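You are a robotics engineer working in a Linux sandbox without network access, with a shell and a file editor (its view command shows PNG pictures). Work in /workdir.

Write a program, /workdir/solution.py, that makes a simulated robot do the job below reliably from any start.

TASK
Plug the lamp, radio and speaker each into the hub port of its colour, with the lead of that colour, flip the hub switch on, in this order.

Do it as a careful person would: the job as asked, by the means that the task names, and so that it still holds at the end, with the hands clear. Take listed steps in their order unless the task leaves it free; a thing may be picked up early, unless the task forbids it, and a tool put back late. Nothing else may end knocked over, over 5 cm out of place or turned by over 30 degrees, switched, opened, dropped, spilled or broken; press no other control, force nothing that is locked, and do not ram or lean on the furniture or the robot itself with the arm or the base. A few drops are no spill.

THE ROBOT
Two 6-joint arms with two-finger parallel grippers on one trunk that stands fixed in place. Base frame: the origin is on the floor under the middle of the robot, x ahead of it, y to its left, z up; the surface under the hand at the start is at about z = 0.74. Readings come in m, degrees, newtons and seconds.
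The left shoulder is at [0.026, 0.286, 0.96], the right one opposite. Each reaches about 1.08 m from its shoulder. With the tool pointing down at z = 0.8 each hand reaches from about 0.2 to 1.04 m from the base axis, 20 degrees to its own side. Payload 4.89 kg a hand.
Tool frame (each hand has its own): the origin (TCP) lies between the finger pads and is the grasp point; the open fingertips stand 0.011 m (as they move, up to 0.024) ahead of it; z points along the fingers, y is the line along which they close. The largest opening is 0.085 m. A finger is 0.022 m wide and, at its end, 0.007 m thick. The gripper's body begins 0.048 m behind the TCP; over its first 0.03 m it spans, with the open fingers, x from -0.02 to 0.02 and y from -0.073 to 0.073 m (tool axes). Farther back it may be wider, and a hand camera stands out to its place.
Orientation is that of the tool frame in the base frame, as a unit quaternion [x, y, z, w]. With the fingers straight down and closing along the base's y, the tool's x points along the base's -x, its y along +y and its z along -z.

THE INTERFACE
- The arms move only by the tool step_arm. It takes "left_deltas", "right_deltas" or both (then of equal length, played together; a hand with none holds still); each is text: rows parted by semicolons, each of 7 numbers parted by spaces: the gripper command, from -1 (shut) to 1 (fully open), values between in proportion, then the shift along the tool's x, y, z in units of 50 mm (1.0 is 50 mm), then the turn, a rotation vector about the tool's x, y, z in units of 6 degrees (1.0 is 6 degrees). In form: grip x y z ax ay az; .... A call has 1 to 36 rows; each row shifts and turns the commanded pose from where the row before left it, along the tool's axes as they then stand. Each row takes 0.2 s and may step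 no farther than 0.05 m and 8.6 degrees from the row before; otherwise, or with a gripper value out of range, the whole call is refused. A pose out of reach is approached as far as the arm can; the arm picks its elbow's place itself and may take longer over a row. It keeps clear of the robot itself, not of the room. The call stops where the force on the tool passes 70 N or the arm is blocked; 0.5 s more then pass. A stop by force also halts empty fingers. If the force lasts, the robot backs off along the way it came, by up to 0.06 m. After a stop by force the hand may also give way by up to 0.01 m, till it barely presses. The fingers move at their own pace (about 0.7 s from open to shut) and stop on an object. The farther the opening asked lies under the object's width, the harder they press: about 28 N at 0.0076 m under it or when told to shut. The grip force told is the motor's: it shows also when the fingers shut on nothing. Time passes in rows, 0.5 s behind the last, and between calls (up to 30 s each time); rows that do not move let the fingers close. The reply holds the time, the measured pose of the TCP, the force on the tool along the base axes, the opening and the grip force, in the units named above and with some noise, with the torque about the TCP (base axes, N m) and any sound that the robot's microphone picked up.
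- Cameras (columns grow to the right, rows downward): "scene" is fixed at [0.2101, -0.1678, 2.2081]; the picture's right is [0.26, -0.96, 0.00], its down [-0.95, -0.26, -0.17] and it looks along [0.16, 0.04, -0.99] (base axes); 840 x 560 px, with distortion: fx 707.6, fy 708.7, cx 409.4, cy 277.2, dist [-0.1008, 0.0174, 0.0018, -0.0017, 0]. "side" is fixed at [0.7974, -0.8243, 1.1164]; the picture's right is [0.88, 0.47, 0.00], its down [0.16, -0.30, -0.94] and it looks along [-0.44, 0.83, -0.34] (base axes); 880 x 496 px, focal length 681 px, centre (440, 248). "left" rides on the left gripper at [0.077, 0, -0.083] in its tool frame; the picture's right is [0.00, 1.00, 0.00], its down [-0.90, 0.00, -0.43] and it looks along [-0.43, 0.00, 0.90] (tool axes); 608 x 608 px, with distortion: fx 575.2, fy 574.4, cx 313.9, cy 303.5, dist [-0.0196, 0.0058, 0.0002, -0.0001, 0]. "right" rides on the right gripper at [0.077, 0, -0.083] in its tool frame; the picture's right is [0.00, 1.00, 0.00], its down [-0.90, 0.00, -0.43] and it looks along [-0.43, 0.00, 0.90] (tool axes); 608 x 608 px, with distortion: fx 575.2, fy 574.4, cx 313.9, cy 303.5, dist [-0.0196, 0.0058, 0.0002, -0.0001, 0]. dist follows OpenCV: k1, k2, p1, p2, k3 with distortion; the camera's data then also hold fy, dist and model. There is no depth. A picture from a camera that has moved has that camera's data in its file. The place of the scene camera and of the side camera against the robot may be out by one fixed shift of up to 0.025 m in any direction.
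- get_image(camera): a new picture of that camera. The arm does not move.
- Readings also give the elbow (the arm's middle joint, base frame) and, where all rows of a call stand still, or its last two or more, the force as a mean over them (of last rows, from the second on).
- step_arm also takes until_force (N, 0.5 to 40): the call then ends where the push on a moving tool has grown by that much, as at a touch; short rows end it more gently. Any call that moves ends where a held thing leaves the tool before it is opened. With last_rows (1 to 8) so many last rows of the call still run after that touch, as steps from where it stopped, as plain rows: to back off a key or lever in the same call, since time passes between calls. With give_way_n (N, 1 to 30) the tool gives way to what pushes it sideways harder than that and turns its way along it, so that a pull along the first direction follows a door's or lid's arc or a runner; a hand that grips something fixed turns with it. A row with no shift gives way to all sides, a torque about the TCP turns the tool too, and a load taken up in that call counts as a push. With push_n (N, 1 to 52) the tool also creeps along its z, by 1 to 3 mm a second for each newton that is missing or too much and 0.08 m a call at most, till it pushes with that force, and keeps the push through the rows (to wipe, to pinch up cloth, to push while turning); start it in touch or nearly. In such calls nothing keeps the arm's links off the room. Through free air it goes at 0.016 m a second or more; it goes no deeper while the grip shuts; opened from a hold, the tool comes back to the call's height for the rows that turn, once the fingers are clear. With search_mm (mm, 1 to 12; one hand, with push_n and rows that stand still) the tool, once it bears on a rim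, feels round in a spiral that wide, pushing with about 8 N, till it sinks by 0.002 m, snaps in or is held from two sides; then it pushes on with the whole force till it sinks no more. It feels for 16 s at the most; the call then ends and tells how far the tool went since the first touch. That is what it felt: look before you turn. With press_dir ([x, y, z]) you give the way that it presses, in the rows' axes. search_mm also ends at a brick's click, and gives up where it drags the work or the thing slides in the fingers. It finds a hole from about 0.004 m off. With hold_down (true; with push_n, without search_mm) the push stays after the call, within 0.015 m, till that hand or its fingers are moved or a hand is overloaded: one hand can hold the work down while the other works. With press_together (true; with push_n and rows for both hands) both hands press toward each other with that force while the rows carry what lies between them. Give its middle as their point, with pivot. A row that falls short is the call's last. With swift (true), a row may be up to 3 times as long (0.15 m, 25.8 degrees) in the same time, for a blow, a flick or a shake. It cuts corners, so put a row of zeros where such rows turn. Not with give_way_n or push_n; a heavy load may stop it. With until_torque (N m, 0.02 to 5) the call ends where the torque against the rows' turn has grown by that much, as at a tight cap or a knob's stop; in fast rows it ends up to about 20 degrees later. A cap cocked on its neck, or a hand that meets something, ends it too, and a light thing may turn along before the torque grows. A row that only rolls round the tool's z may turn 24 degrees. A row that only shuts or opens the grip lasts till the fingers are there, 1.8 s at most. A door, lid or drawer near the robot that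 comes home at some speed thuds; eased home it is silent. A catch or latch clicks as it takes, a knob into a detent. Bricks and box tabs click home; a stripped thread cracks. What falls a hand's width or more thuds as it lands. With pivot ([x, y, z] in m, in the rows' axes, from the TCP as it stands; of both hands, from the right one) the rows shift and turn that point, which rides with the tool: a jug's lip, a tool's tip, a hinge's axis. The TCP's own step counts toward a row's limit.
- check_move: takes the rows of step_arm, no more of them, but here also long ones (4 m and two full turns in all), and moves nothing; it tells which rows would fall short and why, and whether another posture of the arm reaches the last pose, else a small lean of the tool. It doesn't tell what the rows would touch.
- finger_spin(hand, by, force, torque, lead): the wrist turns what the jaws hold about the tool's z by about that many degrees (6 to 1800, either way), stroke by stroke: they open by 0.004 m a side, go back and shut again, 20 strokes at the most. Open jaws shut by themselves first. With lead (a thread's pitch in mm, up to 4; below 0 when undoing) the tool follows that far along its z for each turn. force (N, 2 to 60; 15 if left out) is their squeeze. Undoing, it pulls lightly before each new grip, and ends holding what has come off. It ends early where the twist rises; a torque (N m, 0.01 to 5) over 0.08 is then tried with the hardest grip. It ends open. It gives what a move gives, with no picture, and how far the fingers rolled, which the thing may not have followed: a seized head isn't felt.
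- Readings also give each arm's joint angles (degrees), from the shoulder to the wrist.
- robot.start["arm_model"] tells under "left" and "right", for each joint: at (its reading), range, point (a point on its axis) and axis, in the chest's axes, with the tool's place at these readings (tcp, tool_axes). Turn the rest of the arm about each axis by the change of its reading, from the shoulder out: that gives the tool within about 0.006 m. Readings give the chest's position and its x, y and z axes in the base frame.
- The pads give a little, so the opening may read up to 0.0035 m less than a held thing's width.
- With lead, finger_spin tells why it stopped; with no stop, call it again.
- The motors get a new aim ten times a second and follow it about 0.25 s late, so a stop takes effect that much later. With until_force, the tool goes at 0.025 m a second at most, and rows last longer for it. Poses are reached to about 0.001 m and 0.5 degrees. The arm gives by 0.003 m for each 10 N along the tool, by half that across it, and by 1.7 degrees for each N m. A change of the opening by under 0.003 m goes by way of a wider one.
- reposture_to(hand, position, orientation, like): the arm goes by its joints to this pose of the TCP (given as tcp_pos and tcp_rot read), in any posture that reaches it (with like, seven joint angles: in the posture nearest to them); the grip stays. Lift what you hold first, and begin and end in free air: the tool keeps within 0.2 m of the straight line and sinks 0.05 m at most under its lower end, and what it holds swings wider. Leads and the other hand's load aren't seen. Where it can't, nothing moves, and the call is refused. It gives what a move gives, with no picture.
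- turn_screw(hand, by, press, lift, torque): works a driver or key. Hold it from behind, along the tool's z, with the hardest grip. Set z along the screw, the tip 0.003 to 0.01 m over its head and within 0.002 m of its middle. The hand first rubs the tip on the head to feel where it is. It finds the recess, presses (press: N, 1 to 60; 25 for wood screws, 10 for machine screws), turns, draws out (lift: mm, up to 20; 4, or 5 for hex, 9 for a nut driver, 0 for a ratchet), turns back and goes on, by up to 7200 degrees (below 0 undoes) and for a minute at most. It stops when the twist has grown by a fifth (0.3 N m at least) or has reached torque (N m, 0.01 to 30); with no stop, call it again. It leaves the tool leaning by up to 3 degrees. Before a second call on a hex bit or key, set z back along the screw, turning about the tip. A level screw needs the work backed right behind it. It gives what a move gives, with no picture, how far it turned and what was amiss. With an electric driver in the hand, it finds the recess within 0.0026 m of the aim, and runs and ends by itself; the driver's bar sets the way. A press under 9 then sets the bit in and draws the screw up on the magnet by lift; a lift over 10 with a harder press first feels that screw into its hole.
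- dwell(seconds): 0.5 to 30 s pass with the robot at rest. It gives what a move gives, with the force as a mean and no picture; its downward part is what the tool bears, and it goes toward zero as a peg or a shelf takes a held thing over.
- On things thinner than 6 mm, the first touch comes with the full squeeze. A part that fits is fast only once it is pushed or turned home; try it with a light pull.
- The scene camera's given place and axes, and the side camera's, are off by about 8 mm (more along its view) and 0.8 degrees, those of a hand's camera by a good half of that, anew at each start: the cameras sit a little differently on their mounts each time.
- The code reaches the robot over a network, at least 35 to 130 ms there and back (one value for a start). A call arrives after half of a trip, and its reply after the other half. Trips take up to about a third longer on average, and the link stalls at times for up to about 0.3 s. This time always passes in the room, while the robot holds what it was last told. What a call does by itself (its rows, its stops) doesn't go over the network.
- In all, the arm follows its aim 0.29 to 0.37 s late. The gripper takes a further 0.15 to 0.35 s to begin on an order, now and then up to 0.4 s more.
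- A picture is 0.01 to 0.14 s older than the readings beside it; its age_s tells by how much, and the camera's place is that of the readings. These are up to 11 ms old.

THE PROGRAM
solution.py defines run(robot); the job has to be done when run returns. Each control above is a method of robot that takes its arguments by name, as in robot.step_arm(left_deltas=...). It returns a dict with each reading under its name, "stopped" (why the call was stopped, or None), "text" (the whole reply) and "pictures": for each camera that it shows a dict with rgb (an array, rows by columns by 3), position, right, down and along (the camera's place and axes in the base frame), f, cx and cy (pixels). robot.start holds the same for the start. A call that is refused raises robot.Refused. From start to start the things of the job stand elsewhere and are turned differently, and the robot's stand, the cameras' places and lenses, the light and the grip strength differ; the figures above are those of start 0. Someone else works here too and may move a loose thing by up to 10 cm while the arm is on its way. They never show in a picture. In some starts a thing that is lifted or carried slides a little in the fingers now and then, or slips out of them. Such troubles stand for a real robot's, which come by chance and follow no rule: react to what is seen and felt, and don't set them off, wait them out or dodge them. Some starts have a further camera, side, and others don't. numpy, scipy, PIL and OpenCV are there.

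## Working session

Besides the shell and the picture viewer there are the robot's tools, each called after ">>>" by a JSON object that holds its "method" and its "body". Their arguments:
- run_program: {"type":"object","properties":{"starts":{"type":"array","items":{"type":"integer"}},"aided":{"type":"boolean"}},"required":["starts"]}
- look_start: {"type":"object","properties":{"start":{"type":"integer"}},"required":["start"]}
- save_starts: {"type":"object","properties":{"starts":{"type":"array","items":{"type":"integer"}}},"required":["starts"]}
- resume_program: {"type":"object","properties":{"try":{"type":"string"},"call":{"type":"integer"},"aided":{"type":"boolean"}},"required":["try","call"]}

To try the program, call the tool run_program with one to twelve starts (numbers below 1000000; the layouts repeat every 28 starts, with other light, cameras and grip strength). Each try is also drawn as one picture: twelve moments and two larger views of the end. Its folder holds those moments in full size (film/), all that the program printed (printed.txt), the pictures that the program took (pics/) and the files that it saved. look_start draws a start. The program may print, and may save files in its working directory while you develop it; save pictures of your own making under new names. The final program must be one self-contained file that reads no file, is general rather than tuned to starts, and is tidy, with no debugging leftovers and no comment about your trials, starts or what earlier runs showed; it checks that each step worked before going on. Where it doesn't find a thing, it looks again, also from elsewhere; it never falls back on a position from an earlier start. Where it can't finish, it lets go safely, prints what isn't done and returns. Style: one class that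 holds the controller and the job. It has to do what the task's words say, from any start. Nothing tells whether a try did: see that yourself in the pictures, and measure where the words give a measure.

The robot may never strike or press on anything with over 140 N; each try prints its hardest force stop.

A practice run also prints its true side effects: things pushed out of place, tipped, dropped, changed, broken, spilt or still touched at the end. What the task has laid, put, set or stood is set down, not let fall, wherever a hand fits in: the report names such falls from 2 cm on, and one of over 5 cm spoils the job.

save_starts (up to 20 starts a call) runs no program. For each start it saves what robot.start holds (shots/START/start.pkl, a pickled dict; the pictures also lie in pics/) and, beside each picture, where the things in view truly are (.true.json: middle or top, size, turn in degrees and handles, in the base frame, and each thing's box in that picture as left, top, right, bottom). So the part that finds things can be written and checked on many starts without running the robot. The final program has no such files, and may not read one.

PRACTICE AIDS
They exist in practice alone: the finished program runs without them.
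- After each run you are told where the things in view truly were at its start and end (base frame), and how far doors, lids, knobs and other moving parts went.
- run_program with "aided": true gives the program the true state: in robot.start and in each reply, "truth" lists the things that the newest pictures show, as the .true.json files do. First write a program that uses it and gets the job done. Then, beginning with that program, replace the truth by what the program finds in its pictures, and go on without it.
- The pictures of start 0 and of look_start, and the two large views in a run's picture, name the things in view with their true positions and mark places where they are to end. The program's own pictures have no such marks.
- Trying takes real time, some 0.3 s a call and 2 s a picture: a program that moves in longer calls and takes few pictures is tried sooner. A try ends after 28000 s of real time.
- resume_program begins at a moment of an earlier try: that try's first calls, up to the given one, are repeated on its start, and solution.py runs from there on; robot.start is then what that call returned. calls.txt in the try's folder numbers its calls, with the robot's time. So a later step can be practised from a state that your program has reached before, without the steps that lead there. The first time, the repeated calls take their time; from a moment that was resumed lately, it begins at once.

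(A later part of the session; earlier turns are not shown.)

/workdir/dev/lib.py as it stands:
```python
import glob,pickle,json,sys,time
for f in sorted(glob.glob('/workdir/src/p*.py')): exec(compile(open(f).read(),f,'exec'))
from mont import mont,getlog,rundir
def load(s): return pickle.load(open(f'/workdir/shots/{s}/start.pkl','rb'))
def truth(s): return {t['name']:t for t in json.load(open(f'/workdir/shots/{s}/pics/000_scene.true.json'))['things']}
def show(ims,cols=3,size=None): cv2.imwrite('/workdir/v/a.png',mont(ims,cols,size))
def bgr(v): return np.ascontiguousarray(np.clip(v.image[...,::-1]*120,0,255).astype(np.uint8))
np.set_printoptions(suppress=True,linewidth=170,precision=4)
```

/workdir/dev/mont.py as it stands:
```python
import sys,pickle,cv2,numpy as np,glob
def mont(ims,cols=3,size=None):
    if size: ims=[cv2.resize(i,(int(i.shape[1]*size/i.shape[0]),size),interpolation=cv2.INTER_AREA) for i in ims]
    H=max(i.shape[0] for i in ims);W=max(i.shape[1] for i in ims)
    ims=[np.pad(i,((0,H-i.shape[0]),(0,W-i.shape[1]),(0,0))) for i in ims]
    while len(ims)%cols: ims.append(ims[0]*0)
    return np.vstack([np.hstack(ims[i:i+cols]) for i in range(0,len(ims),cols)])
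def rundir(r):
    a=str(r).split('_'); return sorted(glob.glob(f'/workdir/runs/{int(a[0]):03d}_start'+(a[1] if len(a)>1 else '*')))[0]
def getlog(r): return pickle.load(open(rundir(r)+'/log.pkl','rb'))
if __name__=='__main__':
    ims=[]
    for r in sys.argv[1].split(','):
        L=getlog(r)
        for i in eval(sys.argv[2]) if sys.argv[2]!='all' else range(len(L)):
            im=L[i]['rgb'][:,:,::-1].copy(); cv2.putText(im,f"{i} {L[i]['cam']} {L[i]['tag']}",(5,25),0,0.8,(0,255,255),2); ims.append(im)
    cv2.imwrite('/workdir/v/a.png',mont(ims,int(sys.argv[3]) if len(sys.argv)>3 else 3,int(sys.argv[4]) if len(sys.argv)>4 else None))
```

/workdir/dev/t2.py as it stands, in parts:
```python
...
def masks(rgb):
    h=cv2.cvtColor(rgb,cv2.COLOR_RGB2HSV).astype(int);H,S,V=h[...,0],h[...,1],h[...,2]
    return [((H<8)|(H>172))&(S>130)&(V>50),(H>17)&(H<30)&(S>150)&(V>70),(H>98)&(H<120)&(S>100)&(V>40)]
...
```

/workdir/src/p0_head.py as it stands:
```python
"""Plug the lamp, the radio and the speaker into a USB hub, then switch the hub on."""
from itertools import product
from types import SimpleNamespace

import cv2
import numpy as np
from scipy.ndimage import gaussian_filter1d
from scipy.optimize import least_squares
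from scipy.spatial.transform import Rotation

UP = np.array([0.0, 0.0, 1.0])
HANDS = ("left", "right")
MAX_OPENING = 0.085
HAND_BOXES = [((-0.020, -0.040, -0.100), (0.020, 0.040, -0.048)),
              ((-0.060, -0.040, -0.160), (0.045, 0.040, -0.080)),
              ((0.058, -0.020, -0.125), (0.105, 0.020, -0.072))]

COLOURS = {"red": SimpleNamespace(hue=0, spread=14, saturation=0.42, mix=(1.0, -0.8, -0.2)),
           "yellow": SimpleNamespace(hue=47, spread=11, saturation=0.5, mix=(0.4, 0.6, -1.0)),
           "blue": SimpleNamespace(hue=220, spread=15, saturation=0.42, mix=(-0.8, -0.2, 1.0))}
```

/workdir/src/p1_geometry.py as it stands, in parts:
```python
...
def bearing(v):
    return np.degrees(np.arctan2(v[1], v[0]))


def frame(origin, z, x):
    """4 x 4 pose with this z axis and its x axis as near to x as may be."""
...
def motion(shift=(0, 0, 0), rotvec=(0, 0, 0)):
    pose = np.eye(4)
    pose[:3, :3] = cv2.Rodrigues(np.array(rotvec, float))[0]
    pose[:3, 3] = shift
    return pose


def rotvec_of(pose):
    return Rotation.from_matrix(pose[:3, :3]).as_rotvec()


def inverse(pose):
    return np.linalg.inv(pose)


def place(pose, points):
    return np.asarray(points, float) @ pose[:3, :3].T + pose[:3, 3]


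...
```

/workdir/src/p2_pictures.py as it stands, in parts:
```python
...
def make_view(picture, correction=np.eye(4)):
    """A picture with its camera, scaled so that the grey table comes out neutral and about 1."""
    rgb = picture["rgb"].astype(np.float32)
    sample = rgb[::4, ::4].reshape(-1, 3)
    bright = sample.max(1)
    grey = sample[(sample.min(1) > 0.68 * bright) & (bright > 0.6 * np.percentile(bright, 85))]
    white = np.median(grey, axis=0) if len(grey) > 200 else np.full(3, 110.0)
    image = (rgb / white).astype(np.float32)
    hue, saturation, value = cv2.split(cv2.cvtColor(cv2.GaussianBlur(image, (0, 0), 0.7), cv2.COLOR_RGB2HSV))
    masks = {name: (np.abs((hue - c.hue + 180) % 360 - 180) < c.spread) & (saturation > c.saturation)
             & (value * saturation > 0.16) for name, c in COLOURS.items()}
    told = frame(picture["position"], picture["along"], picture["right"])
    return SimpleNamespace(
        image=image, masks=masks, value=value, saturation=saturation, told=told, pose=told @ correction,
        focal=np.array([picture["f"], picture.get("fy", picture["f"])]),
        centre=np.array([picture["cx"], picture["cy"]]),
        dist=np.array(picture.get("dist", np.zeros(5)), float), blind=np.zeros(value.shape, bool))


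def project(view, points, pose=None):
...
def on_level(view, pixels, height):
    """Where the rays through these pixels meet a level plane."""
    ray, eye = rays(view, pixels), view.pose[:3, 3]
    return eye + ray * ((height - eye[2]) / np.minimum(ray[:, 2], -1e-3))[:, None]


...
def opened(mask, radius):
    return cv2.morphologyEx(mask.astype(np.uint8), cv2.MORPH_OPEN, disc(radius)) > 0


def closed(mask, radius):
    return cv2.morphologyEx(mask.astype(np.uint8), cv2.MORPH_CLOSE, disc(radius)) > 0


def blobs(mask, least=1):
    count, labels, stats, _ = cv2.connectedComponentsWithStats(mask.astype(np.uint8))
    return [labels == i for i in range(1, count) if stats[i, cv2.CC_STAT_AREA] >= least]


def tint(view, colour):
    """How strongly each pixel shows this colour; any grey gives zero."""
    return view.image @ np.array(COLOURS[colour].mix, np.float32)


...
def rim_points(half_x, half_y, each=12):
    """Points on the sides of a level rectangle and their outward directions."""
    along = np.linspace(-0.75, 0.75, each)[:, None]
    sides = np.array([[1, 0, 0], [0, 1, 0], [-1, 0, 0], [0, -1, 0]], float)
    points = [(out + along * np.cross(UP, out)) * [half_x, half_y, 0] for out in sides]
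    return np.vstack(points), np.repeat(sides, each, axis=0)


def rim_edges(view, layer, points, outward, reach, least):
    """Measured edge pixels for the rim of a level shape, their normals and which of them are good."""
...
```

View /workdir/v/a.png

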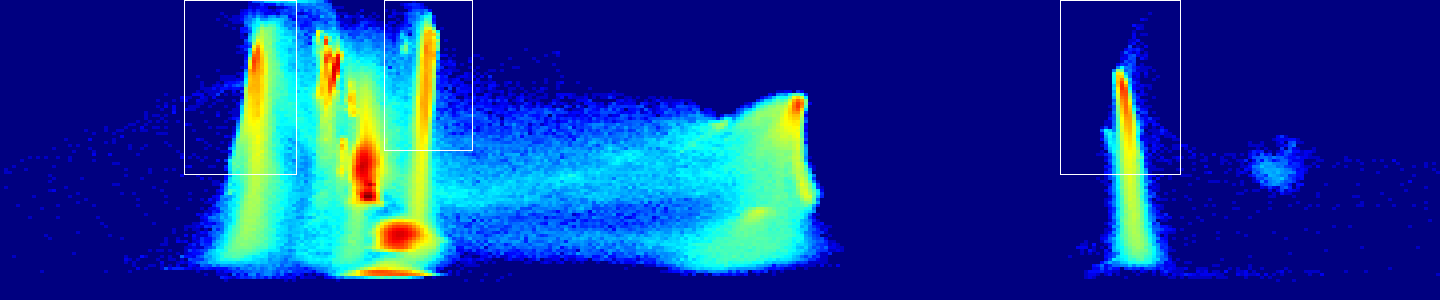

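```bash
cd /workdir; python3 - <<'E'
s=open('src/p2_pictures.py').read()
a=s.index("    sample = rgb[::4");b=s.index("    image = (rgb")
s=s[:a]+'''    pixels = rgb[::4, ::4].reshape(-1, 3) + 1
    pixels = pixels[pixels.max(1) > 0.6 * np.percentile(pixels.max(1), 85)]
    greyness = pixels[:, 2] / pixels[:, 0]
    grey = pixels[(greyness > 0.5) & (greyness < 1.25) & (pixels[:, 1] < 1.2 * pixels[:, 0])]
    grey = grey if len(grey) > 200 else pixels
    greyness = grey[:, 2] / grey[:, 0]
    white = np.median(grey[greyness >= 0.93 * np.percentile(greyness, 80)], axis=0)
'''+s[b:]
open('src/p2_pictures.py','w').write(s)
s=open('src/p0_head.py').read()
s=s.replace('hue=0, spread=14','hue=1, spread=13').replace('hue=47, spread=11','hue=47, spread=9')
s=s.rstrip()+'''

# The hub's frame lies on its top, in the middle port; y runs toward the red port.
PORTS = {"red": 0.04, "yellow": 0.0, "blue": -0.04}
PATCH = (0.00875, 0.01275)
HUB_HEIGHT = 0.030


'''
open('src/p0_head.py','w').write(s)
E
cat > src/p3_hub.py <<'E'
# ---------------------------------------------------------------- hub

def find_hub(view, height):
    """The hub's pose if its three coloured ports are in view, and their pixels."""
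    spots = {}
    for colour in PORTS:
        spots[colour] = []
        metres = np.linalg.norm(on_level(view, [view.centre], height)[0] - view.pose[:3, 3]) / view.focal[0]
        solid = opened(closed(view.masks[colour], 0.003 / metres), 0.003 / metres)
        for blob in blobs(solid, 12):
            hull = cv2.convexHull(np.argwhere(blob)[:, ::-1].astype(np.int32))[:, 0]
            middle, size, _ = cv2.minAreaRect(on_level(view, hull, height)[:, :2].astype(np.float32))
            if 0.010 < min(size) < 0.024 and 0.018 < max(size) < 0.033:
                spots[colour].append(np.array([*middle, height]))
    best, found = 0.012, None
    for red, yellow, blue in product(*spots.values()):
        length = np.linalg.norm(red - blue)
        miss = 2 * np.linalg.norm((red + blue) / 2 - yellow) + 0.7 * abs(length - PORTS["red"] + PORTS["blue"])
        if miss < best:
            best, found = miss, np.array([red, yellow, blue])
    if found is None:
        return None, None
    return frame(found.mean(0), UP, np.cross(found[0] - found[2], UP)), project(view, found)


def fit_cameras(sightings, hub):
    """The hub's pose and each hand camera's offset on its mount, from (hand, view, port pixels)."""
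    middles = np.array([[0, y, 0] for y in PORTS.values()])
    rim, outward = rim_points(*PATCH)

    def unpack(x):
        mounts = {hand: motion(x[4 + 6 * i:7 + 6 * i], x[7 + 6 * i:10 + 6 * i]) for i, hand in enumerate(HANDS)}
        return hub @ motion(x[:3], (0, 0, x[3])), mounts

    def misses(x, edges):
        pose, mounts = unpack(x)
        parts = [x[4:] / np.tile(np.repeat([0.01, 0.02], 3), 2)]
        for hand, view, points, pixels, normals in edges:
            miss = project(view, place(pose, points), view.told @ mounts[hand]) - pixels
            parts.append(miss.ravel() if normals is None else np.sum(miss * normals, axis=1))
        return np.concatenate(parts)

    x = np.zeros(16)
    edges = [(hand, view, middles, pixels, None) for hand, view, pixels in sightings]
    for reach in (6, 3, None):
        fit = least_squares(misses, x, args=(edges,), x_scale=1e-3, loss="soft_l1")
        x = fit.x
        pose, mounts = unpack(x)
        if reach is None:
            return pose, mounts, np.sqrt(np.mean(np.minimum(fit.fun ** 2, 9)))
        edges = []
        for (hand, view, _), (colour, y) in product(sightings, PORTS.items()):
            view.pose = view.told @ mounts[hand]
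            points = rim + [0, y, 0]
            pixels, normals, good = rim_edges(view, tint(view, colour), place(pose, points),
                                              outward @ pose[:3, :3].T, reach, 0.15)
            edges.append((hand, view, points[good], pixels[good], normals[good]))


E
cat > dev/t7.py <<'E'
from lib import *
import lib
def calib(L,verbose=True):
    S=[];hub=None
    for p in L:
        if p['tag'] in('cal','survey'):
            v=make_view(p); h,px=find_hub(v,0.77)
            if h is None: 
                if verbose: print('none',p['tag'],p['cam'])
                continue
            hub=h
            if p['tag']=='cal': S.append((p['cam'],v,px))
    return fit_cameras(S,hub),S
if __name__=='__main__':
  for r in ('9_4','9_19','9_26'):
    L=getlog(r);t=time.time()
    (hub,m,rms),S=calib(L)
    print(r,len(S),hub[:3,3],bearing(hub[:3,0]),rms,time.time()-t,L[0]['truth']['hub switch']['centre'])
    for h in HANDS:
        print(h,m[h][:3,3]*1e3,np.degrees(rotvec_of(m[h])))
        M=[]
        for p in L:
            if p['cam']==h:
                T=np.eye(4);T[:3,:3]=Rotation.from_quat(p['read'][h+'_tcp_rot']).as_matrix();T[:3,3]=p['read'][h+'_tcp_pos']
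                x=inverse(T)@frame(p['position'],p['along'],p['right']); M.append(np.r_[x[:3,3]*1e3,np.degrees(rotvec_of(x))])
        print('   ',np.mean(M,0),np.std(M,0))
  n=0
  for s in range(28):
    d=load(s);t=truth(s)['hub switch']['centre']
    o=[]
    for c in d['pictures']:
        h,_=find_hub(make_view(d['pictures'][c]),0.77)
        if h is not None: o.append(c[:2]+':%d'%(1e3*np.linalg.norm(h[:3,3]-t-[0,0.08,0])))
    print(s,*o,end=' | ')
E
cd dev; python3 t7.py
```

```text
none survey right
9_4 8 [0.7441 0.0692 0.7699] 0.5249259603018184 1.2306832919477435 1.7316405773162842 [0.745, -0.01, 0.772]
left [ 6.641  -5.5203  1.6391] [-1.1818 -0.8051 -0.2678]
    [ 76.9261   0.2399 -83.7989 -19.8676 -20.0173  88.3335] [0.2795 0.1523 0.1655 0.0907 0.1576 0.0645]
right [-4.9325  8.2676 -4.4941] [0.6819 0.9705 0.1069]
    [ 77.501   -0.3868 -82.578  -19.9215 -19.8829  88.3405] [0.5477 0.7877 0.2652 0.1235 0.1196 0.044 ]
none survey right
9_19 8 [0.7454 0.1699 0.7705] 0.09096505126626757 1.229189690873781 1.4622857570648193 [0.745, 0.09, 0.772]
left [ 0.5537 -4.273  -2.7049] [ 0.4859 -1.3005 -0.441 ]
    [ 77.0714   0.0396 -83.7142 -20.0484 -19.9464  88.4466] [0.3295 0.2103 0.1751 0.0958 0.0641 0.0476]
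right [ -4.9674  -1.539  -10.6191] [-0.1768  0.8653 -0.0902]
    [ 76.8109  -0.8963 -82.6985 -20.0759 -19.9945  88.4061] [0.8154 0.5064 0.1557 0.0865 0.11   0.0227]
none survey right
9_26 8 [0.6946 0.1206 0.7705] 0.11192139242124946 1.0624063891746016 1.4465577602386475 [0.695, 0.04, 0.772]
left [-4.9711 -3.9473  4.9345] [ 0.0028  1.0548 -0.3264]
    [ 76.8988  -0.1745 -83.6187 -19.9218 -19.946   88.3612] [0.3331 0.1802 0.1336 0.0619 0.0716 0.0509]
right [ 5.7669  3.4375 -2.5866] [ 0.4784 -1.7207 -0.026 ]
    [ 76.4888   0.3616 -82.7676 -19.9984 -19.9191  88.3569] [0.5644 0.5577 0.1599 0.092  0.0477 0.0488]
0 sc:17 le:4 | 1 le:5 si:8 | 2 sc:18 le:4 | 3 sc:8 le:3 | 4 sc:17 | 5 sc:27 | 6 sc:31 | 7 sc:13 le:4 | 8 le:5 | 9 sc:7 le:3 | 10 sc:20 le:7 | 11 sc:13 | 12 si:12 | 13 sc:20 le:4 | 14 sc:35 le:5 | 15 sc:31 le:10 | 16 sc:15 le:9 | 17 sc:15 le:8 | 18 sc:9 | 19 sc:9 le:8 | 20 sc:17 | 21 sc:9 le:9 | 22 sc:29 | 23 sc:16 le:8 | 24 sc:17 le:3 | 25 sc:14 le:4 | 26 sc:21 | 27 sc:13 le:3 | 
```

```bash
cd /workdir && ls -la . src dev runs && cat src/p0_head.py src/p1_geometry.py
```

```text
.:
total 48
drwxr-xr-x  9 agent agent  4096 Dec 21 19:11 .
drwxr-xr-x 22 root  root   4096 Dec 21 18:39 ..
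drwxr-xr-x  2 agent agent  4096 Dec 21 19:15 dev
drwxr-xr-x  2 agent agent  4096 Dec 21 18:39 pics
drwxr-xr-x 11 agent agent  4096 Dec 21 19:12 runs
drwxr-xr-x 30 agent agent  4096 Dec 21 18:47 shots
-rw-r--r--  1 agent agent 10749 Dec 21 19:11 solution.py
drwxr-xr-x  2 agent agent  4096 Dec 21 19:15 src
drwxr-xr-x  3 agent agent  4096 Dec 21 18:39 start0
drwxr-xr-x  2 agent agent  4096 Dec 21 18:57 v

dev:
total 88
drwxr-xr-x 2 agent agent 4096 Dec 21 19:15 .
drwxr-xr-x 9 agent agent 4096 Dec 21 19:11 ..
-rw-r--r-- 1 agent agent 3923 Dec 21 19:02 base.py
-rw-r--r-- 1 agent agent 3948 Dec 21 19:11 collect.py
-rw-r--r-- 1 agent agent  776 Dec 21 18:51 e1.py
-rw-r--r-- 1 agent agent  979 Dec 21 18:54 e2.py
-rw-r--r-- 1 agent agent 2021 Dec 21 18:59 e3.py
-rw-r--r-- 1 agent agent 1035 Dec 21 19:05 e4.py
-rw-r--r-- 1 agent agent 3131 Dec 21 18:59 kin.py
-rw-r--r-- 1 agent agent  592 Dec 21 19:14 lib.py
-rwxr-xr-x 1 agent agent  268 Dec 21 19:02 mk.sh
-rw-r--r-- 1 agent agent 1100 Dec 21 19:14 mont.py
-rw-r--r-- 1 agent agent  630 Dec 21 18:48 sheet.py
-rw-r--r-- 1 agent agent  617 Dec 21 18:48 sheet2.py
-rw-r--r-- 1 agent agent  790 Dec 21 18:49 t1.py
-rw-r--r-- 1 agent agent 3279 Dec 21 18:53 t2.py
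-rw-r--r-- 1 agent agent  684 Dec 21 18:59 t3.py
-rw-r--r-- 1 agent agent 1126 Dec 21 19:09 t4.py
-rw-r--r-- 1 agent agent  315 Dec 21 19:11 t5.py
-rw-r--r-- 1 agent agent  890 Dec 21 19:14 t6.py
-rw-r--r-- 1 agent agent 1346 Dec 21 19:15 t7.py
-rw-r--r-- 1 agent agent  875 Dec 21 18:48 util.py

runs:
total 44
drwxr-xr-x 11 agent agent 4096 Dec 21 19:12 .
drwxr-xr-x  9 agent agent 4096 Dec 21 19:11 ..
drwxr-xr-x  3 agent agent 4096 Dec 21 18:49 003_start26
drwxr-xr-x  4 agent agent 4096 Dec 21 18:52 004_start0
drwxr-xr-x  4 agent agent 4096 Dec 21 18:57 005_start0
drwxr-xr-x  4 agent agent 4096 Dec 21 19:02 006_start0
drwxr-xr-x  4 agent agent 4096 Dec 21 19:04 007_start0
drwxr-xr-x  4 agent agent 4096 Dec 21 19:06 008_start0
drwxr-xr-x  4 agent agent 4096 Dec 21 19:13 009_start19
drwxr-xr-x  4 agent agent 4096 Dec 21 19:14 009_start26
drwxr-xr-x  4 agent agent 4096 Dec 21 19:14 009_start4

src:
total 32
drwxr-xr-x 2 agent agent 4096 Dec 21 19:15 .
drwxr-xr-x 9 agent agent 4096 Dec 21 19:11 ..
-rw-r--r-- 1 agent agent 1055 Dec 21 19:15 p0_head.py
-rw-r--r-- 1 agent agent 6256 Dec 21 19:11 p1_geometry.py
-rw-r--r-- 1 agent agent 6221 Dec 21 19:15 p2_pictures.py
-rw-r--r-- 1 agent agent 2926 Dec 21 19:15 p3_hub.py
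"""Plug the lamp, the radio and the speaker into a USB hub, then switch the hub on."""
from itertools import product
from types import SimpleNamespace

import cv2
import numpy as np
from scipy.ndimage import gaussian_filter1d
from scipy.optimize import least_squares
from scipy.spatial.transform import Rotation

UP = np.array([0.0, 0.0, 1.0])
HANDS = ("left", "right")
MAX_OPENING = 0.085
HAND_BOXES = [((-0.020, -0.040, -0.100), (0.020, 0.040, -0.048)),
              ((-0.060, -0.040, -0.160), (0.045, 0.040, -0.080)),
              ((0.058, -0.020, -0.125), (0.105, 0.020, -0.072))]

COLOURS = {"red": SimpleNamespace(hue=1, spread=13, saturation=0.42, mix=(1.0, -0.8, -0.2)),
           "yellow": SimpleNamespace(hue=47, spread=9, saturation=0.5, mix=(0.4, 0.6, -1.0)),
           "blue": SimpleNamespace(hue=220, spread=15, saturation=0.42, mix=(-0.8, -0.2, 1.0))}

# The hub's frame lies on its top, in the middle port; y runs toward the red port.
PORTS = {"red": 0.04, "yellow": 0.0, "blue": -0.04}
PATCH = (0.00875, 0.01275)
HUB_HEIGHT = 0.030


# ---------------------------------------------------------------- geometry

def unit(v):
    v = np.asarray(v, float)
    return v / np.linalg.norm(v)


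def turn(axis, by):
    """Rotation matrix about a unit axis."""
    x, y, z = axis
    k = np.array([[0, -z, y], [z, 0, -x], [-y, x, 0]])
    return np.eye(3) + np.sin(by) * k + (1 - np.cos(by)) * k @ k


def angle(u, v, axis):
    """Signed angle from u to v about a unit axis."""
    return np.arctan2(np.cross(u, v) @ axis, u @ v - (u @ axis) * (v @ axis))


def heading(degrees):
    return np.array([np.cos(np.radians(degrees)), np.sin(np.radians(degrees)), 0.0])


def bearing(v):
    return np.degrees(np.arctan2(v[1], v[0]))


def frame(origin, z, x):
    """4 x 4 pose with this z axis and its x axis as near to x as may be."""
    z = unit(z)
    x = unit(x - z * (np.asarray(x) @ z))
    pose = np.eye(4)
    pose[:3] = np.stack([x, np.cross(z, x), z, origin], 1)
    return pose


def motion(shift=(0, 0, 0), rotvec=(0, 0, 0)):
    pose = np.eye(4)
    pose[:3, :3] = cv2.Rodrigues(np.array(rotvec, float))[0]
    pose[:3, 3] = shift
    return pose


def rotvec_of(pose):
    return Rotation.from_matrix(pose[:3, :3]).as_rotvec()


def inverse(pose):
    return np.linalg.inv(pose)


def place(pose, points):
    return np.asarray(points, float) @ pose[:3, :3].T + pose[:3, 3]


def shifted(pose, by):
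    return motion(by) @ pose


def apart(a, b):
    """Distance in m and angle in degrees between two poses."""
    between = inverse(a) @ b
    return np.linalg.norm(between[:3, 3]), np.degrees(np.linalg.norm(rotvec_of(between)))


def pointing_down(origin, side, lean=0.0):
    """Tool pose with the camera toward the bearing `side` and the fingers leaning that way."""
    h, a = heading(side), np.radians(lean)
    return frame(origin, h * np.sin(a) - UP * np.cos(a), h * np.cos(a) + UP * np.sin(a))


def box_corners(low, high):
    return np.array(list(product(*zip(low, high))), float)


# ---------------------------------------------------------------- arm and gripper

def arm_from_model(model, chest, chest_axes):
    """The six joints of an arm in the base frame."""
    keep = [i for i, a in enumerate(model["axis"]) if np.linalg.norm(a) > 0.5]
    axes, tool = np.array(chest_axes), np.array(model["tool_axes"]) @ np.array(chest_axes)
    point = np.array(model["point"])[keep] @ axes + chest
    axis = np.array([unit(a) for a in np.array(model["axis"])[keep] @ axes])
    tool = frame(np.array(model["tcp"]) @ axes + chest, tool[2], tool[0])
    wrist = point[5] + axis[5] * ((point[4] - point[5]) @ axis[5])
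    return SimpleNamespace(
        at=np.radians(model["at"])[keep], limits=np.radians(model["range"])[keep], point=point, axis=axis,
        tool=tool, wrist=wrist, hand_length=(tool[:3, 3] - wrist) @ tool[:3, 2])


def forward(arm, joints):
    pose = np.eye(4)
    for point, axis, change in zip(arm.point, arm.axis, joints - arm.at):
        link = motion(rotvec=axis * change)
        link[:3, 3] = point - link[:3, :3] @ point
        pose = pose @ link
    return pose @ arm.tool


def solve_arm(arm, pose, margin=4.0):
    """Joint angles for a tool pose in the arm's starting posture, or None."""
    p, a, n = arm.point, arm.axis, arm.axis[1]
    wrist = pose[:3, 3] - pose[:3, 2] * arm.hand_length - p[0]
    offset = (arm.wrist - p[0]) @ n
    if np.hypot(*wrist[:2]) < abs(offset) + 0.1:
        return None

    def swing(v):
        return np.arctan2(v[1], v[0]) - np.arcsin(offset / np.hypot(*v[:2]))

    def flat(v):
        return v - n * (v @ n)

    d1 = (swing(wrist) - swing(arm.wrist - p[0])) * np.sign(a[0][2])
    back = turn(a[0], -d1)
    wrist, rot = back @ wrist + p[0], back @ pose[:3, :3]
    across = np.cross(n, rot[:, 2])
    if np.linalg.norm(across) < 0.25:
        return None
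    fifth = unit(across) * np.sign(np.cross(n, arm.tool[:3, 2]) @ a[4])
    goal = flat(wrist - fifth * ((arm.wrist - p[3]) @ a[4]) - p[1])
    upper, fore = flat(p[2] - p[1]), flat(p[3] - p[2])
    cosine = (goal @ goal - upper @ upper - fore @ fore) / (2 * np.linalg.norm(upper) * np.linalg.norm(fore))
    if abs(cosine) >= np.cos(np.radians(4 * margin)):
        return None
    bend = angle(upper, fore, n)
    d3 = np.sign(bend) * np.arccos(cosine) - bend
    d2 = angle(upper + turn(n, d3) @ fore, goal, n)
    pitch = angle(a[4], fifth, n)
    rot = turn(n, -pitch) @ rot
    d5 = angle(arm.tool[:3, 2], rot[:, 2], a[4])
    d6 = angle(arm.tool[:3, 0], turn(a[4], -d5) @ rot[:, 0], a[5])
    joints = arm.at + [d1, d2, d3 * np.sign(a[2] @ n), (pitch - d2 - d3) * np.sign(a[3] @ n), d5, d6]
    middle = arm.limits.mean(1)
    joints = middle + (joints - middle + np.pi) % (2 * np.pi) - np.pi
    room = np.minimum(joints - arm.limits[:, 0], arm.limits[:, 1] - joints)
    return joints if room.min() >= np.radians(margin) else None


def fingertip(opening):
    """How far the fingertips stand ahead of the TCP; they swing on links."""
    link = 0.0573
    return 0.0243 - link + np.sqrt(link ** 2 - (opening / 2 - 0.005) ** 2)


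def finger_boxes(opening):
    """Pads, their backs and the links of both fingers, as (low, high) in the tool frame."""
    half, tip = opening / 2, fingertip(opening)
    parts = [(0.011, 0.0, 0.007, 0.0375, 0.0), (0.008, 0.007, 0.0135, 0.0375, 0.005),
             (0.019, 0.0, 0.016, 0.060, 0.034), (0.014, 0.016, 0.033, 0.060, 0.040),
             (0.014, 0.020, 0.045, 0.080, 0.056), (0.014, 0.030, 0.057, 0.100, 0.072)]
    boxes = []
    for (wide, inner, outer, rear, front), sign in product(parts, (-1, 1)):
        ys = sorted((sign * (half + inner), sign * min(half + outer, 0.075)))
        boxes.append(((-wide, ys[0], tip - rear), (wide, ys[1], tip - front)))
    return boxes


def hand_points(opening):
    """Points all over the gripper, its camera and the wrist, in the tool frame."""
    points = []
    for low, high in finger_boxes(opening) + HAND_BOXES:
        spacing = 0.004 if high[2] > 0 else 0.009
        grid = [np.linspace(a, b, int((b - a) / spacing) + 2) for a, b in zip(low, high)]
        block = np.stack(np.meshgrid(*grid), -1).reshape(-1, 3)
        points.append(block[np.any(np.isclose(block, low) | np.isclose(block, high), axis=1)])
    return np.vstack(points)
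```

```bash
cd /workdir && cat src/p2_pictures.py src/p3_hub.py
```

```text
# ---------------------------------------------------------------- pictures

def make_view(picture, correction=np.eye(4)):
    """A picture with its camera, scaled so that the grey table comes out neutral and about 1."""
    rgb = picture["rgb"].astype(np.float32)
    pixels = rgb[::4, ::4].reshape(-1, 3) + 1
    pixels = pixels[pixels.max(1) > 0.6 * np.percentile(pixels.max(1), 85)]
    greyness = pixels[:, 2] / pixels[:, 0]
    grey = pixels[(greyness > 0.5) & (greyness < 1.25) & (pixels[:, 1] < 1.2 * pixels[:, 0])]
    grey = grey if len(grey) > 200 else pixels
    greyness = grey[:, 2] / grey[:, 0]
    white = np.median(grey[greyness >= 0.93 * np.percentile(greyness, 80)], axis=0)
    image = (rgb / white).astype(np.float32)
    hue, saturation, value = cv2.split(cv2.cvtColor(cv2.GaussianBlur(image, (0, 0), 0.7), cv2.COLOR_RGB2HSV))
    masks = {name: (np.abs((hue - c.hue + 180) % 360 - 180) < c.spread) & (saturation > c.saturation)
             & (value * saturation > 0.16) for name, c in COLOURS.items()}
    told = frame(picture["position"], picture["along"], picture["right"])
    return SimpleNamespace(
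        image=image, masks=masks, value=value, saturation=saturation, told=told, pose=told @ correction,
        focal=np.array([picture["f"], picture.get("fy", picture["f"])]),
        centre=np.array([picture["cx"], picture["cy"]]),
        dist=np.array(picture.get("dist", np.zeros(5)), float), blind=np.zeros(value.shape, bool))


def project(view, points, pose=None):
    local = place(inverse(view.pose if pose is None else pose), points)
    depth = np.maximum(local[..., 2], 1e-3)
    x, y = np.clip(local[..., 0] / depth, -1.5, 1.5), np.clip(local[..., 1] / depth, -1.5, 1.5)
    k1, k2, p1, p2, k3 = view.dist
    r2 = x * x + y * y
    radial = 1 + r2 * (k1 + r2 * (k2 + r2 * k3))
    bent = [x * radial + 2 * p1 * x * y + p2 * (r2 + 2 * x * x), y * radial + p1 * (r2 + 2 * y * y) + 2 * p2 * x * y]
    return np.stack(bent, -1) * view.focal + view.centre


def rays(view, pixels):
    flat = ((np.asarray(pixels, float) - view.centre) / view.focal).reshape(-1, 1, 2)
    flat = cv2.undistortPoints(flat, np.eye(3), view.dist).reshape(-1, 2)
    return np.column_stack([flat, np.ones(len(flat))]) @ view.pose[:3, :3].T


def on_level(view, pixels, height):
    """Where the rays through these pixels meet a level plane."""
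    ray, eye = rays(view, pixels), view.pose[:3, 3]
    return eye + ray * ((height - eye[2]) / np.minimum(ray[:, 2], -1e-3))[:, None]


def sample(layer, pixels, outside=0.0):
    """Interpolated values of a picture layer at any array of pixels."""
    pixels = np.asarray(pixels, np.float32)
    grid = pixels if pixels.ndim == 3 else pixels.reshape(-1, 1, 2)
    values = cv2.remap(layer.astype(np.float32), grid, None, cv2.INTER_LINEAR, borderValue=(outside,) * 3)
    return values.reshape(pixels.shape[:-1] + layer.shape[2:])


def level_grid(centre, half, step):
    """Points of a level square; the first index runs along x, the second along y."""
    span = np.arange(-half, half + step / 2, step)
    return np.stack(np.meshgrid(span, span, [0.0], indexing="ij"), -1)[:, :, 0] + centre


def outline_mask(view, solids):
    """The pixels that convex solids cover."""
    mask = np.zeros(view.value.shape, np.uint8)
    for points in solids:
        if place(inverse(view.pose), points)[:, 2].min() > 0.01:
            cv2.fillConvexPoly(mask, cv2.convexHull(np.round(project(view, points)).astype(np.int32)), 1)
    return mask > 0


def disc(radius):
    return cv2.getStructuringElement(cv2.MORPH_ELLIPSE, (2 * int(round(radius)) + 1,) * 2)


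def grown(mask, radius):
    return cv2.dilate(mask.astype(np.uint8), disc(radius)) > 0


def opened(mask, radius):
    return cv2.morphologyEx(mask.astype(np.uint8), cv2.MORPH_OPEN, disc(radius)) > 0


def closed(mask, radius):
    return cv2.morphologyEx(mask.astype(np.uint8), cv2.MORPH_CLOSE, disc(radius)) > 0


def blobs(mask, least=1):
    count, labels, stats, _ = cv2.connectedComponentsWithStats(mask.astype(np.uint8))
    return [labels == i for i in range(1, count) if stats[i, cv2.CC_STAT_AREA] >= least]


def tint(view, colour):
    """How strongly each pixel shows this colour; any grey gives zero."""
    return view.image @ np.array(COLOURS[colour].mix, np.float32)


def find_edges(layer, pixels, normals, reach, least):
    """Along each outward normal, how far off the layer falls most steeply, and whether it falls clearly."""
    steps = np.arange(-reach - 3, reach + 3.01, 0.5)
    profile = sample(layer, pixels[:, None] + steps[None, :, None] * normals[:, None])
    slope = -gaussian_filter1d(profile, 1.6, axis=1, order=1)
    rows, inner = np.arange(len(pixels)), slice(6, len(steps) - 6)
    best = 6 + np.argmax(slope[:, inner] * (1 - 0.3 * (steps[inner] / reach) ** 2), axis=1)
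    before, peak, after = slope[rows, best - 1], slope[rows, best], slope[rows, best + 1]
    nudge = np.clip((before - after) / (2 * np.minimum(before - 2 * peak + after, -1e-9)), -1, 1)
    inside, outside = profile[rows, best - 5], profile[rows, best + 5]
    return steps[best] + 0.5 * nudge, (inside - outside > least) & (outside < 0.6 * inside)


def rim_points(half_x, half_y, each=12):
    """Points on the sides of a level rectangle and their outward directions."""
    along = np.linspace(-0.75, 0.75, each)[:, None]
    sides = np.array([[1, 0, 0], [0, 1, 0], [-1, 0, 0], [0, -1, 0]], float)
    points = [(out + along * np.cross(UP, out)) * [half_x, half_y, 0] for out in sides]
    return np.vstack(points), np.repeat(sides, each, axis=0)


def rim_edges(view, layer, points, outward, reach, least):
    """Measured edge pixels for the rim of a level shape, their normals and which of them are good."""
    pixels = project(view, points)
    tangent = project(view, points + 1e-4 * np.cross(UP, outward)) - pixels
    normals = tangent[:, ::-1] * [1, -1] / np.linalg.norm(tangent, axis=1)[:, None]
    normals *= np.sign(np.sum(normals * (project(view, points + 1e-4 * outward) - pixels), axis=1))[:, None]
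    offset, good = find_edges(layer, pixels, normals, reach, least)
    return pixels + offset[:, None] * normals, normals, good & (sample(view.blind, pixels, 1.0) < 0.1)


# ---------------------------------------------------------------- hub

def find_hub(view, height):
    """The hub's pose if its three coloured ports are in view, and their pixels."""
    spots = {}
    for colour in PORTS:
        spots[colour] = []
        metres = np.linalg.norm(on_level(view, [view.centre], height)[0] - view.pose[:3, 3]) / view.focal[0]
        solid = opened(closed(view.masks[colour], 0.003 / metres), 0.003 / metres)
        for blob in blobs(solid, 12):
            hull = cv2.convexHull(np.argwhere(blob)[:, ::-1].astype(np.int32))[:, 0]
            middle, size, _ = cv2.minAreaRect(on_level(view, hull, height)[:, :2].astype(np.float32))
            if 0.010 < min(size) < 0.024 and 0.018 < max(size) < 0.033:
                spots[colour].append(np.array([*middle, height]))
    best, found = 0.012, None
    for red, yellow, blue in product(*spots.values()):
        length = np.linalg.norm(red - blue)
        miss = 2 * np.linalg.norm((red + blue) / 2 - yellow) + 0.7 * abs(length - PORTS["red"] + PORTS["blue"])
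        if miss < best:
            best, found = miss, np.array([red, yellow, blue])
    if found is None:
        return None, None
    return frame(found.mean(0), UP, np.cross(found[0] - found[2], UP)), project(view, found)


def fit_cameras(sightings, hub):
    """The hub's pose and each hand camera's offset on its mount, from (hand, view, port pixels)."""
    middles = np.array([[0, y, 0] for y in PORTS.values()])
    rim, outward = rim_points(*PATCH)

    def unpack(x):
        mounts = {hand: motion(x[4 + 6 * i:7 + 6 * i], x[7 + 6 * i:10 + 6 * i]) for i, hand in enumerate(HANDS)}
        return hub @ motion(x[:3], (0, 0, x[3])), mounts

    def misses(x, edges):
        pose, mounts = unpack(x)
        parts = [x[4:] / np.tile(np.repeat([0.01, 0.02], 3), 2)]
        for hand, view, points, pixels, normals in edges:
            miss = project(view, place(pose, points), view.told @ mounts[hand]) - pixels
            parts.append(miss.ravel() if normals is None else np.sum(miss * normals, axis=1))
        return np.concatenate(parts)

    x = np.zeros(16)
    edges = [(hand, view, middles, pixels, None) for hand, view, pixels in sightings]
    for reach in (6, 3, None):
        fit = least_squares(misses, x, args=(edges,), x_scale=1e-3, loss="soft_l1")
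        x = fit.x
        pose, mounts = unpack(x)
        if reach is None:
            return pose, mounts, np.sqrt(np.mean(np.minimum(fit.fun ** 2, 9)))
        edges = []
        for (hand, view, _), (colour, y) in product(sightings, PORTS.items()):
            view.pose = view.told @ mounts[hand]
            points = rim + [0, y, 0]
            pixels, normals, good = rim_edges(view, tint(view, colour), place(pose, points),
                                              outward @ pose[:3, :3].T, reach, 0.15)
            edges.append((hand, view, points[good], pixels[good], normals[good]))
```

```bash
cd /workdir && cat dev/lib.py dev/mont.py dev/collect.py dev/t7.py; nproc; free -g
```

```text
import glob,pickle,json,sys,time
for f in sorted(glob.glob('/workdir/src/p*.py')): exec(compile(open(f).read(),f,'exec'))
from mont import mont,getlog,rundir
def load(s): return pickle.load(open(f'/workdir/shots/{s}/start.pkl','rb'))
def truth(s): return {t['name']:t for t in json.load(open(f'/workdir/shots/{s}/pics/000_scene.true.json'))['things']}
def show(ims,cols=3,size=None): cv2.imwrite('/workdir/v/a.png',mont(ims,cols,size))
def bgr(v): return np.ascontiguousarray(np.clip(v.image[...,::-1]*120,0,255).astype(np.uint8))
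np.set_printoptions(suppress=True,linewidth=170,precision=4)
import sys,pickle,cv2,numpy as np,glob
def mont(ims,cols=3,size=None):
    if size: ims=[cv2.resize(i,(int(i.shape[1]*size/i.shape[0]),size),interpolation=cv2.INTER_AREA) for i in ims]
    H=max(i.shape[0] for i in ims);W=max(i.shape[1] for i in ims)
    ims=[np.pad(i,((0,H-i.shape[0]),(0,W-i.shape[1]),(0,0))) for i in ims]
    while len(ims)%cols: ims.append(ims[0]*0)
    return np.vstack([np.hstack(ims[i:i+cols]) for i in range(0,len(ims),cols)])
def rundir(r):
    a=str(r).split('_'); return sorted(glob.glob(f'/workdir/runs/{int(a[0]):03d}_start'+(a[1] if len(a)>1 else '*')))[0]
def getlog(r): return pickle.load(open(rundir(r)+'/log.pkl','rb'))
if __name__=='__main__':
    ims=[]
    for r in sys.argv[1].split(','):
        L=getlog(r)
        for i in eval(sys.argv[2]) if sys.argv[2]!='all' else range(len(L)):
            im=L[i]['rgb'][:,:,::-1].copy(); cv2.putText(im,f"{i} {L[i]['cam']} {L[i]['tag']}",(5,25),0,0.8,(0,255,255),2); ims.append(im)
    cv2.imwrite('/workdir/v/a.png',mont(ims,int(sys.argv[3]) if len(sys.argv)>3 else 3,int(sys.argv[4]) if len(sys.argv)>4 else None))
import pickle,time
class C:
    def __init__(s,robot):
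        s.robot=robot; st=robot.start; s.now=st
        s.arms={h:arm_from_model(st['arm_model'][h],np.array(st['chest position']),st['chest axes']) for h in HANDS}
        s.aim={h:s.pose(h) for h in HANDS}; s.log=[]; s.open={h:0.085 for h in HANDS}; s.tr={t['name']:t for t in st['truth']}; s.errs=[]
    def pose(s,h):
        p=np.eye(4); p[:3,:3]=Rotation.from_quat(s.now[h+'_tcp_rot']).as_matrix(); p[:3,3]=s.now[h+'_tcp_pos']; return p
    def path(s,h,g,n=None):
        A=s.arms[h]; a=s.aim[h]; q0=solve_arm(A,a,0); q1=solve_arm(A,g,0)
        for k in ([n] if n else range(1,99)):
            P=[a]
            for i in range(1,k):
                p=forward(A,q0+(q1-q0)*i/k); P.append(p)
            P.append(g)
            if n or all(apart(u,v)[0]<0.048 and apart(u,v)[1]<8.4 for u,v in zip(P,P[1:])): return P
    def go(s,settle=1,**goals):
        n=max(len(s.path(h,g))-1 for h,g in goals.items())
        rows={}
        for h,g in goals.items():
            P=s.path(h,g,n)+[g]*settle
            rows[h]=[' '.join('%.5f'%v for v in [2*s.open[h]/0.085-1,*(inverse(u)@v)[:3,3]/0.05,*np.degrees(rotvec_of(inverse(u)@v))/6]) for u,v in zip(P,P[1:])]
        for i in range(0,n+settle,36):
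            s.now=s.robot.step_arm(**{h+'_deltas':';'.join(r[i:i+36]) for h,r in rows.items()})
            if s.now['stopped']: print(s.now['stopped'])
        for h,g in goals.items():
            s.aim[h]=g; s.errs.append((h,n,((s.pose(h)-g)[:3,3]*1e3).round(1).tolist(),round(apart(s.pose(h),g)[1],2)))
    def pic(s,c,tag):
        r=s.robot.get_image(camera=c); p=dict(r['pictures'][c]); p['cam']=c;p['tag']=tag
        p['read']={k:v for k,v in s.now.items() if k not in('pictures','text')}; s.tr.update({t['name']:t for t in r['truth']}); p['truth']=dict(s.tr); s.log.append(p)
    def viewpose(s,h,t,side,lean,d):
        g=pointing_down(np.zeros(3),side,lean); g[:3,3]=np.array(t)-g[:3,:3]@(np.array([0.077,0,-0.083])+d*unit([-.43,0,.9]))
        return g if solve_arm(s.arms[h],g) is not None else None
    def best(s,h,t,side,leans,d):
        for l in leans:
            g=s.viewpose(h,t,side,l,d)
            if g is not None: return g
def run(robot):
    c=C(robot); t0=time.time()
    try:
        hub=np.array(c.tr['hub switch']['centre'])+[0,0.08,-0.002]
        park={'left':pointing_down([0.42,0.36,1.05],180),'right':pointing_down([0.42,-0.45,1.05],180)}
        c.go(left=c.best('left',hub+[-0.04,0.12,-0.03],180,(20,10,0,-10),0.46),right=c.best('right',hub+[-0.04,-0.22,-0.03],180,(20,10,0,-10),0.46))
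        c.pic('left','survey');c.pic('right','survey')
        for h,o in (('left','right'),('right','left')):
            c.go(**{o:park[o]})
            for side,leans in ((180,(-25,)),(100,(10,0,-10,20,30)),(180,(20,10,0,-10)),(260,(10,0,-10,20,30))):
                g=c.best(h,hub,side,leans,0.21)
                if g is not None: c.go(2,**{h:g}); c.pic(h,'cal')
            names=['red lamp','red lead usb-a plug','yellow lead usb-a plug'] if h=='left' else ['yellow radio','blue speaker','red lead usb-c plug','yellow lead usb-c plug','blue lead usb-c plug']
            for n in names:
                if n not in c.tr: print('no',n); continue
                t=np.array(c.tr[n]['centre'])
                if 'plug' in n:
                    g=c.best(h,t,90 if h=='left' else 270,(0,),0.22)
                else: g=c.best(h,t+[0,0,0.028],180,(0,-10,-20),0.2)
                if g is not None: c.go(**{h:g}); c.pic(h,n)
        print(time.time()-t0,c.now['time'])
        g=c.aim['right']; out=[]
        for i in range(4):
            e=(g-c.pose('right'))[:3,3]; c.go(0,right=shifted(c.aim['right'],e)); out.append(((c.pose('right')-g)[:3,3]*1e3).round(1).tolist())
        print(out)
        print(np.std([e[2] for e in c.errs],axis=0),np.mean([e[2] for e in c.errs],axis=0),[e[3] for e in c.errs])
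    finally: pickle.dump(c.log,open('log.pkl','wb'))
from lib import *
import lib
def calib(L,verbose=True):
    S=[];hub=None
    for p in L:
        if p['tag'] in('cal','survey'):
            v=make_view(p); h,px=find_hub(v,0.77)
            if h is None: 
                if verbose: print('none',p['tag'],p['cam'])
                continue
            hub=h
            if p['tag']=='cal': S.append((p['cam'],v,px))
    return fit_cameras(S,hub),S
if __name__=='__main__':
  for r in ('9_4','9_19','9_26'):
    L=getlog(r);t=time.time()
    (hub,m,rms),S=calib(L)
    print(r,len(S),hub[:3,3],bearing(hub[:3,0]),rms,time.time()-t,L[0]['truth']['hub switch']['centre'])
    for h in HANDS:
        print(h,m[h][:3,3]*1e3,np.degrees(rotvec_of(m[h])))
        M=[]
        for p in L:
            if p['cam']==h:
                T=np.eye(4);T[:3,:3]=Rotation.from_quat(p['read'][h+'_tcp_rot']).as_matrix();T[:3,3]=p['read'][h+'_tcp_pos']
                x=inverse(T)@frame(p['position'],p['along'],p['right']); M.append(np.r_[x[:3,3]*1e3,np.degrees(rotvec_of(x))])
        print('   ',np.mean(M,0),np.std(M,0))
  n=0
  for s in range(28):
    d=load(s);t=truth(s)['hub switch']['centre']
    o=[]
    for c in d['pictures']:
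        h,_=find_hub(make_view(d['pictures'][c]),0.77)
        if h is not None: o.append(c[:2]+':%d'%(1e3*np.linalg.norm(h[:3,3]-t-[0,0.08,0])))
    print(s,*o,end=' | ')
2
               total        used        free      shared  buff/cache   available
Mem:               3           0           3           0           0           3
Swap:              0           0           0
```

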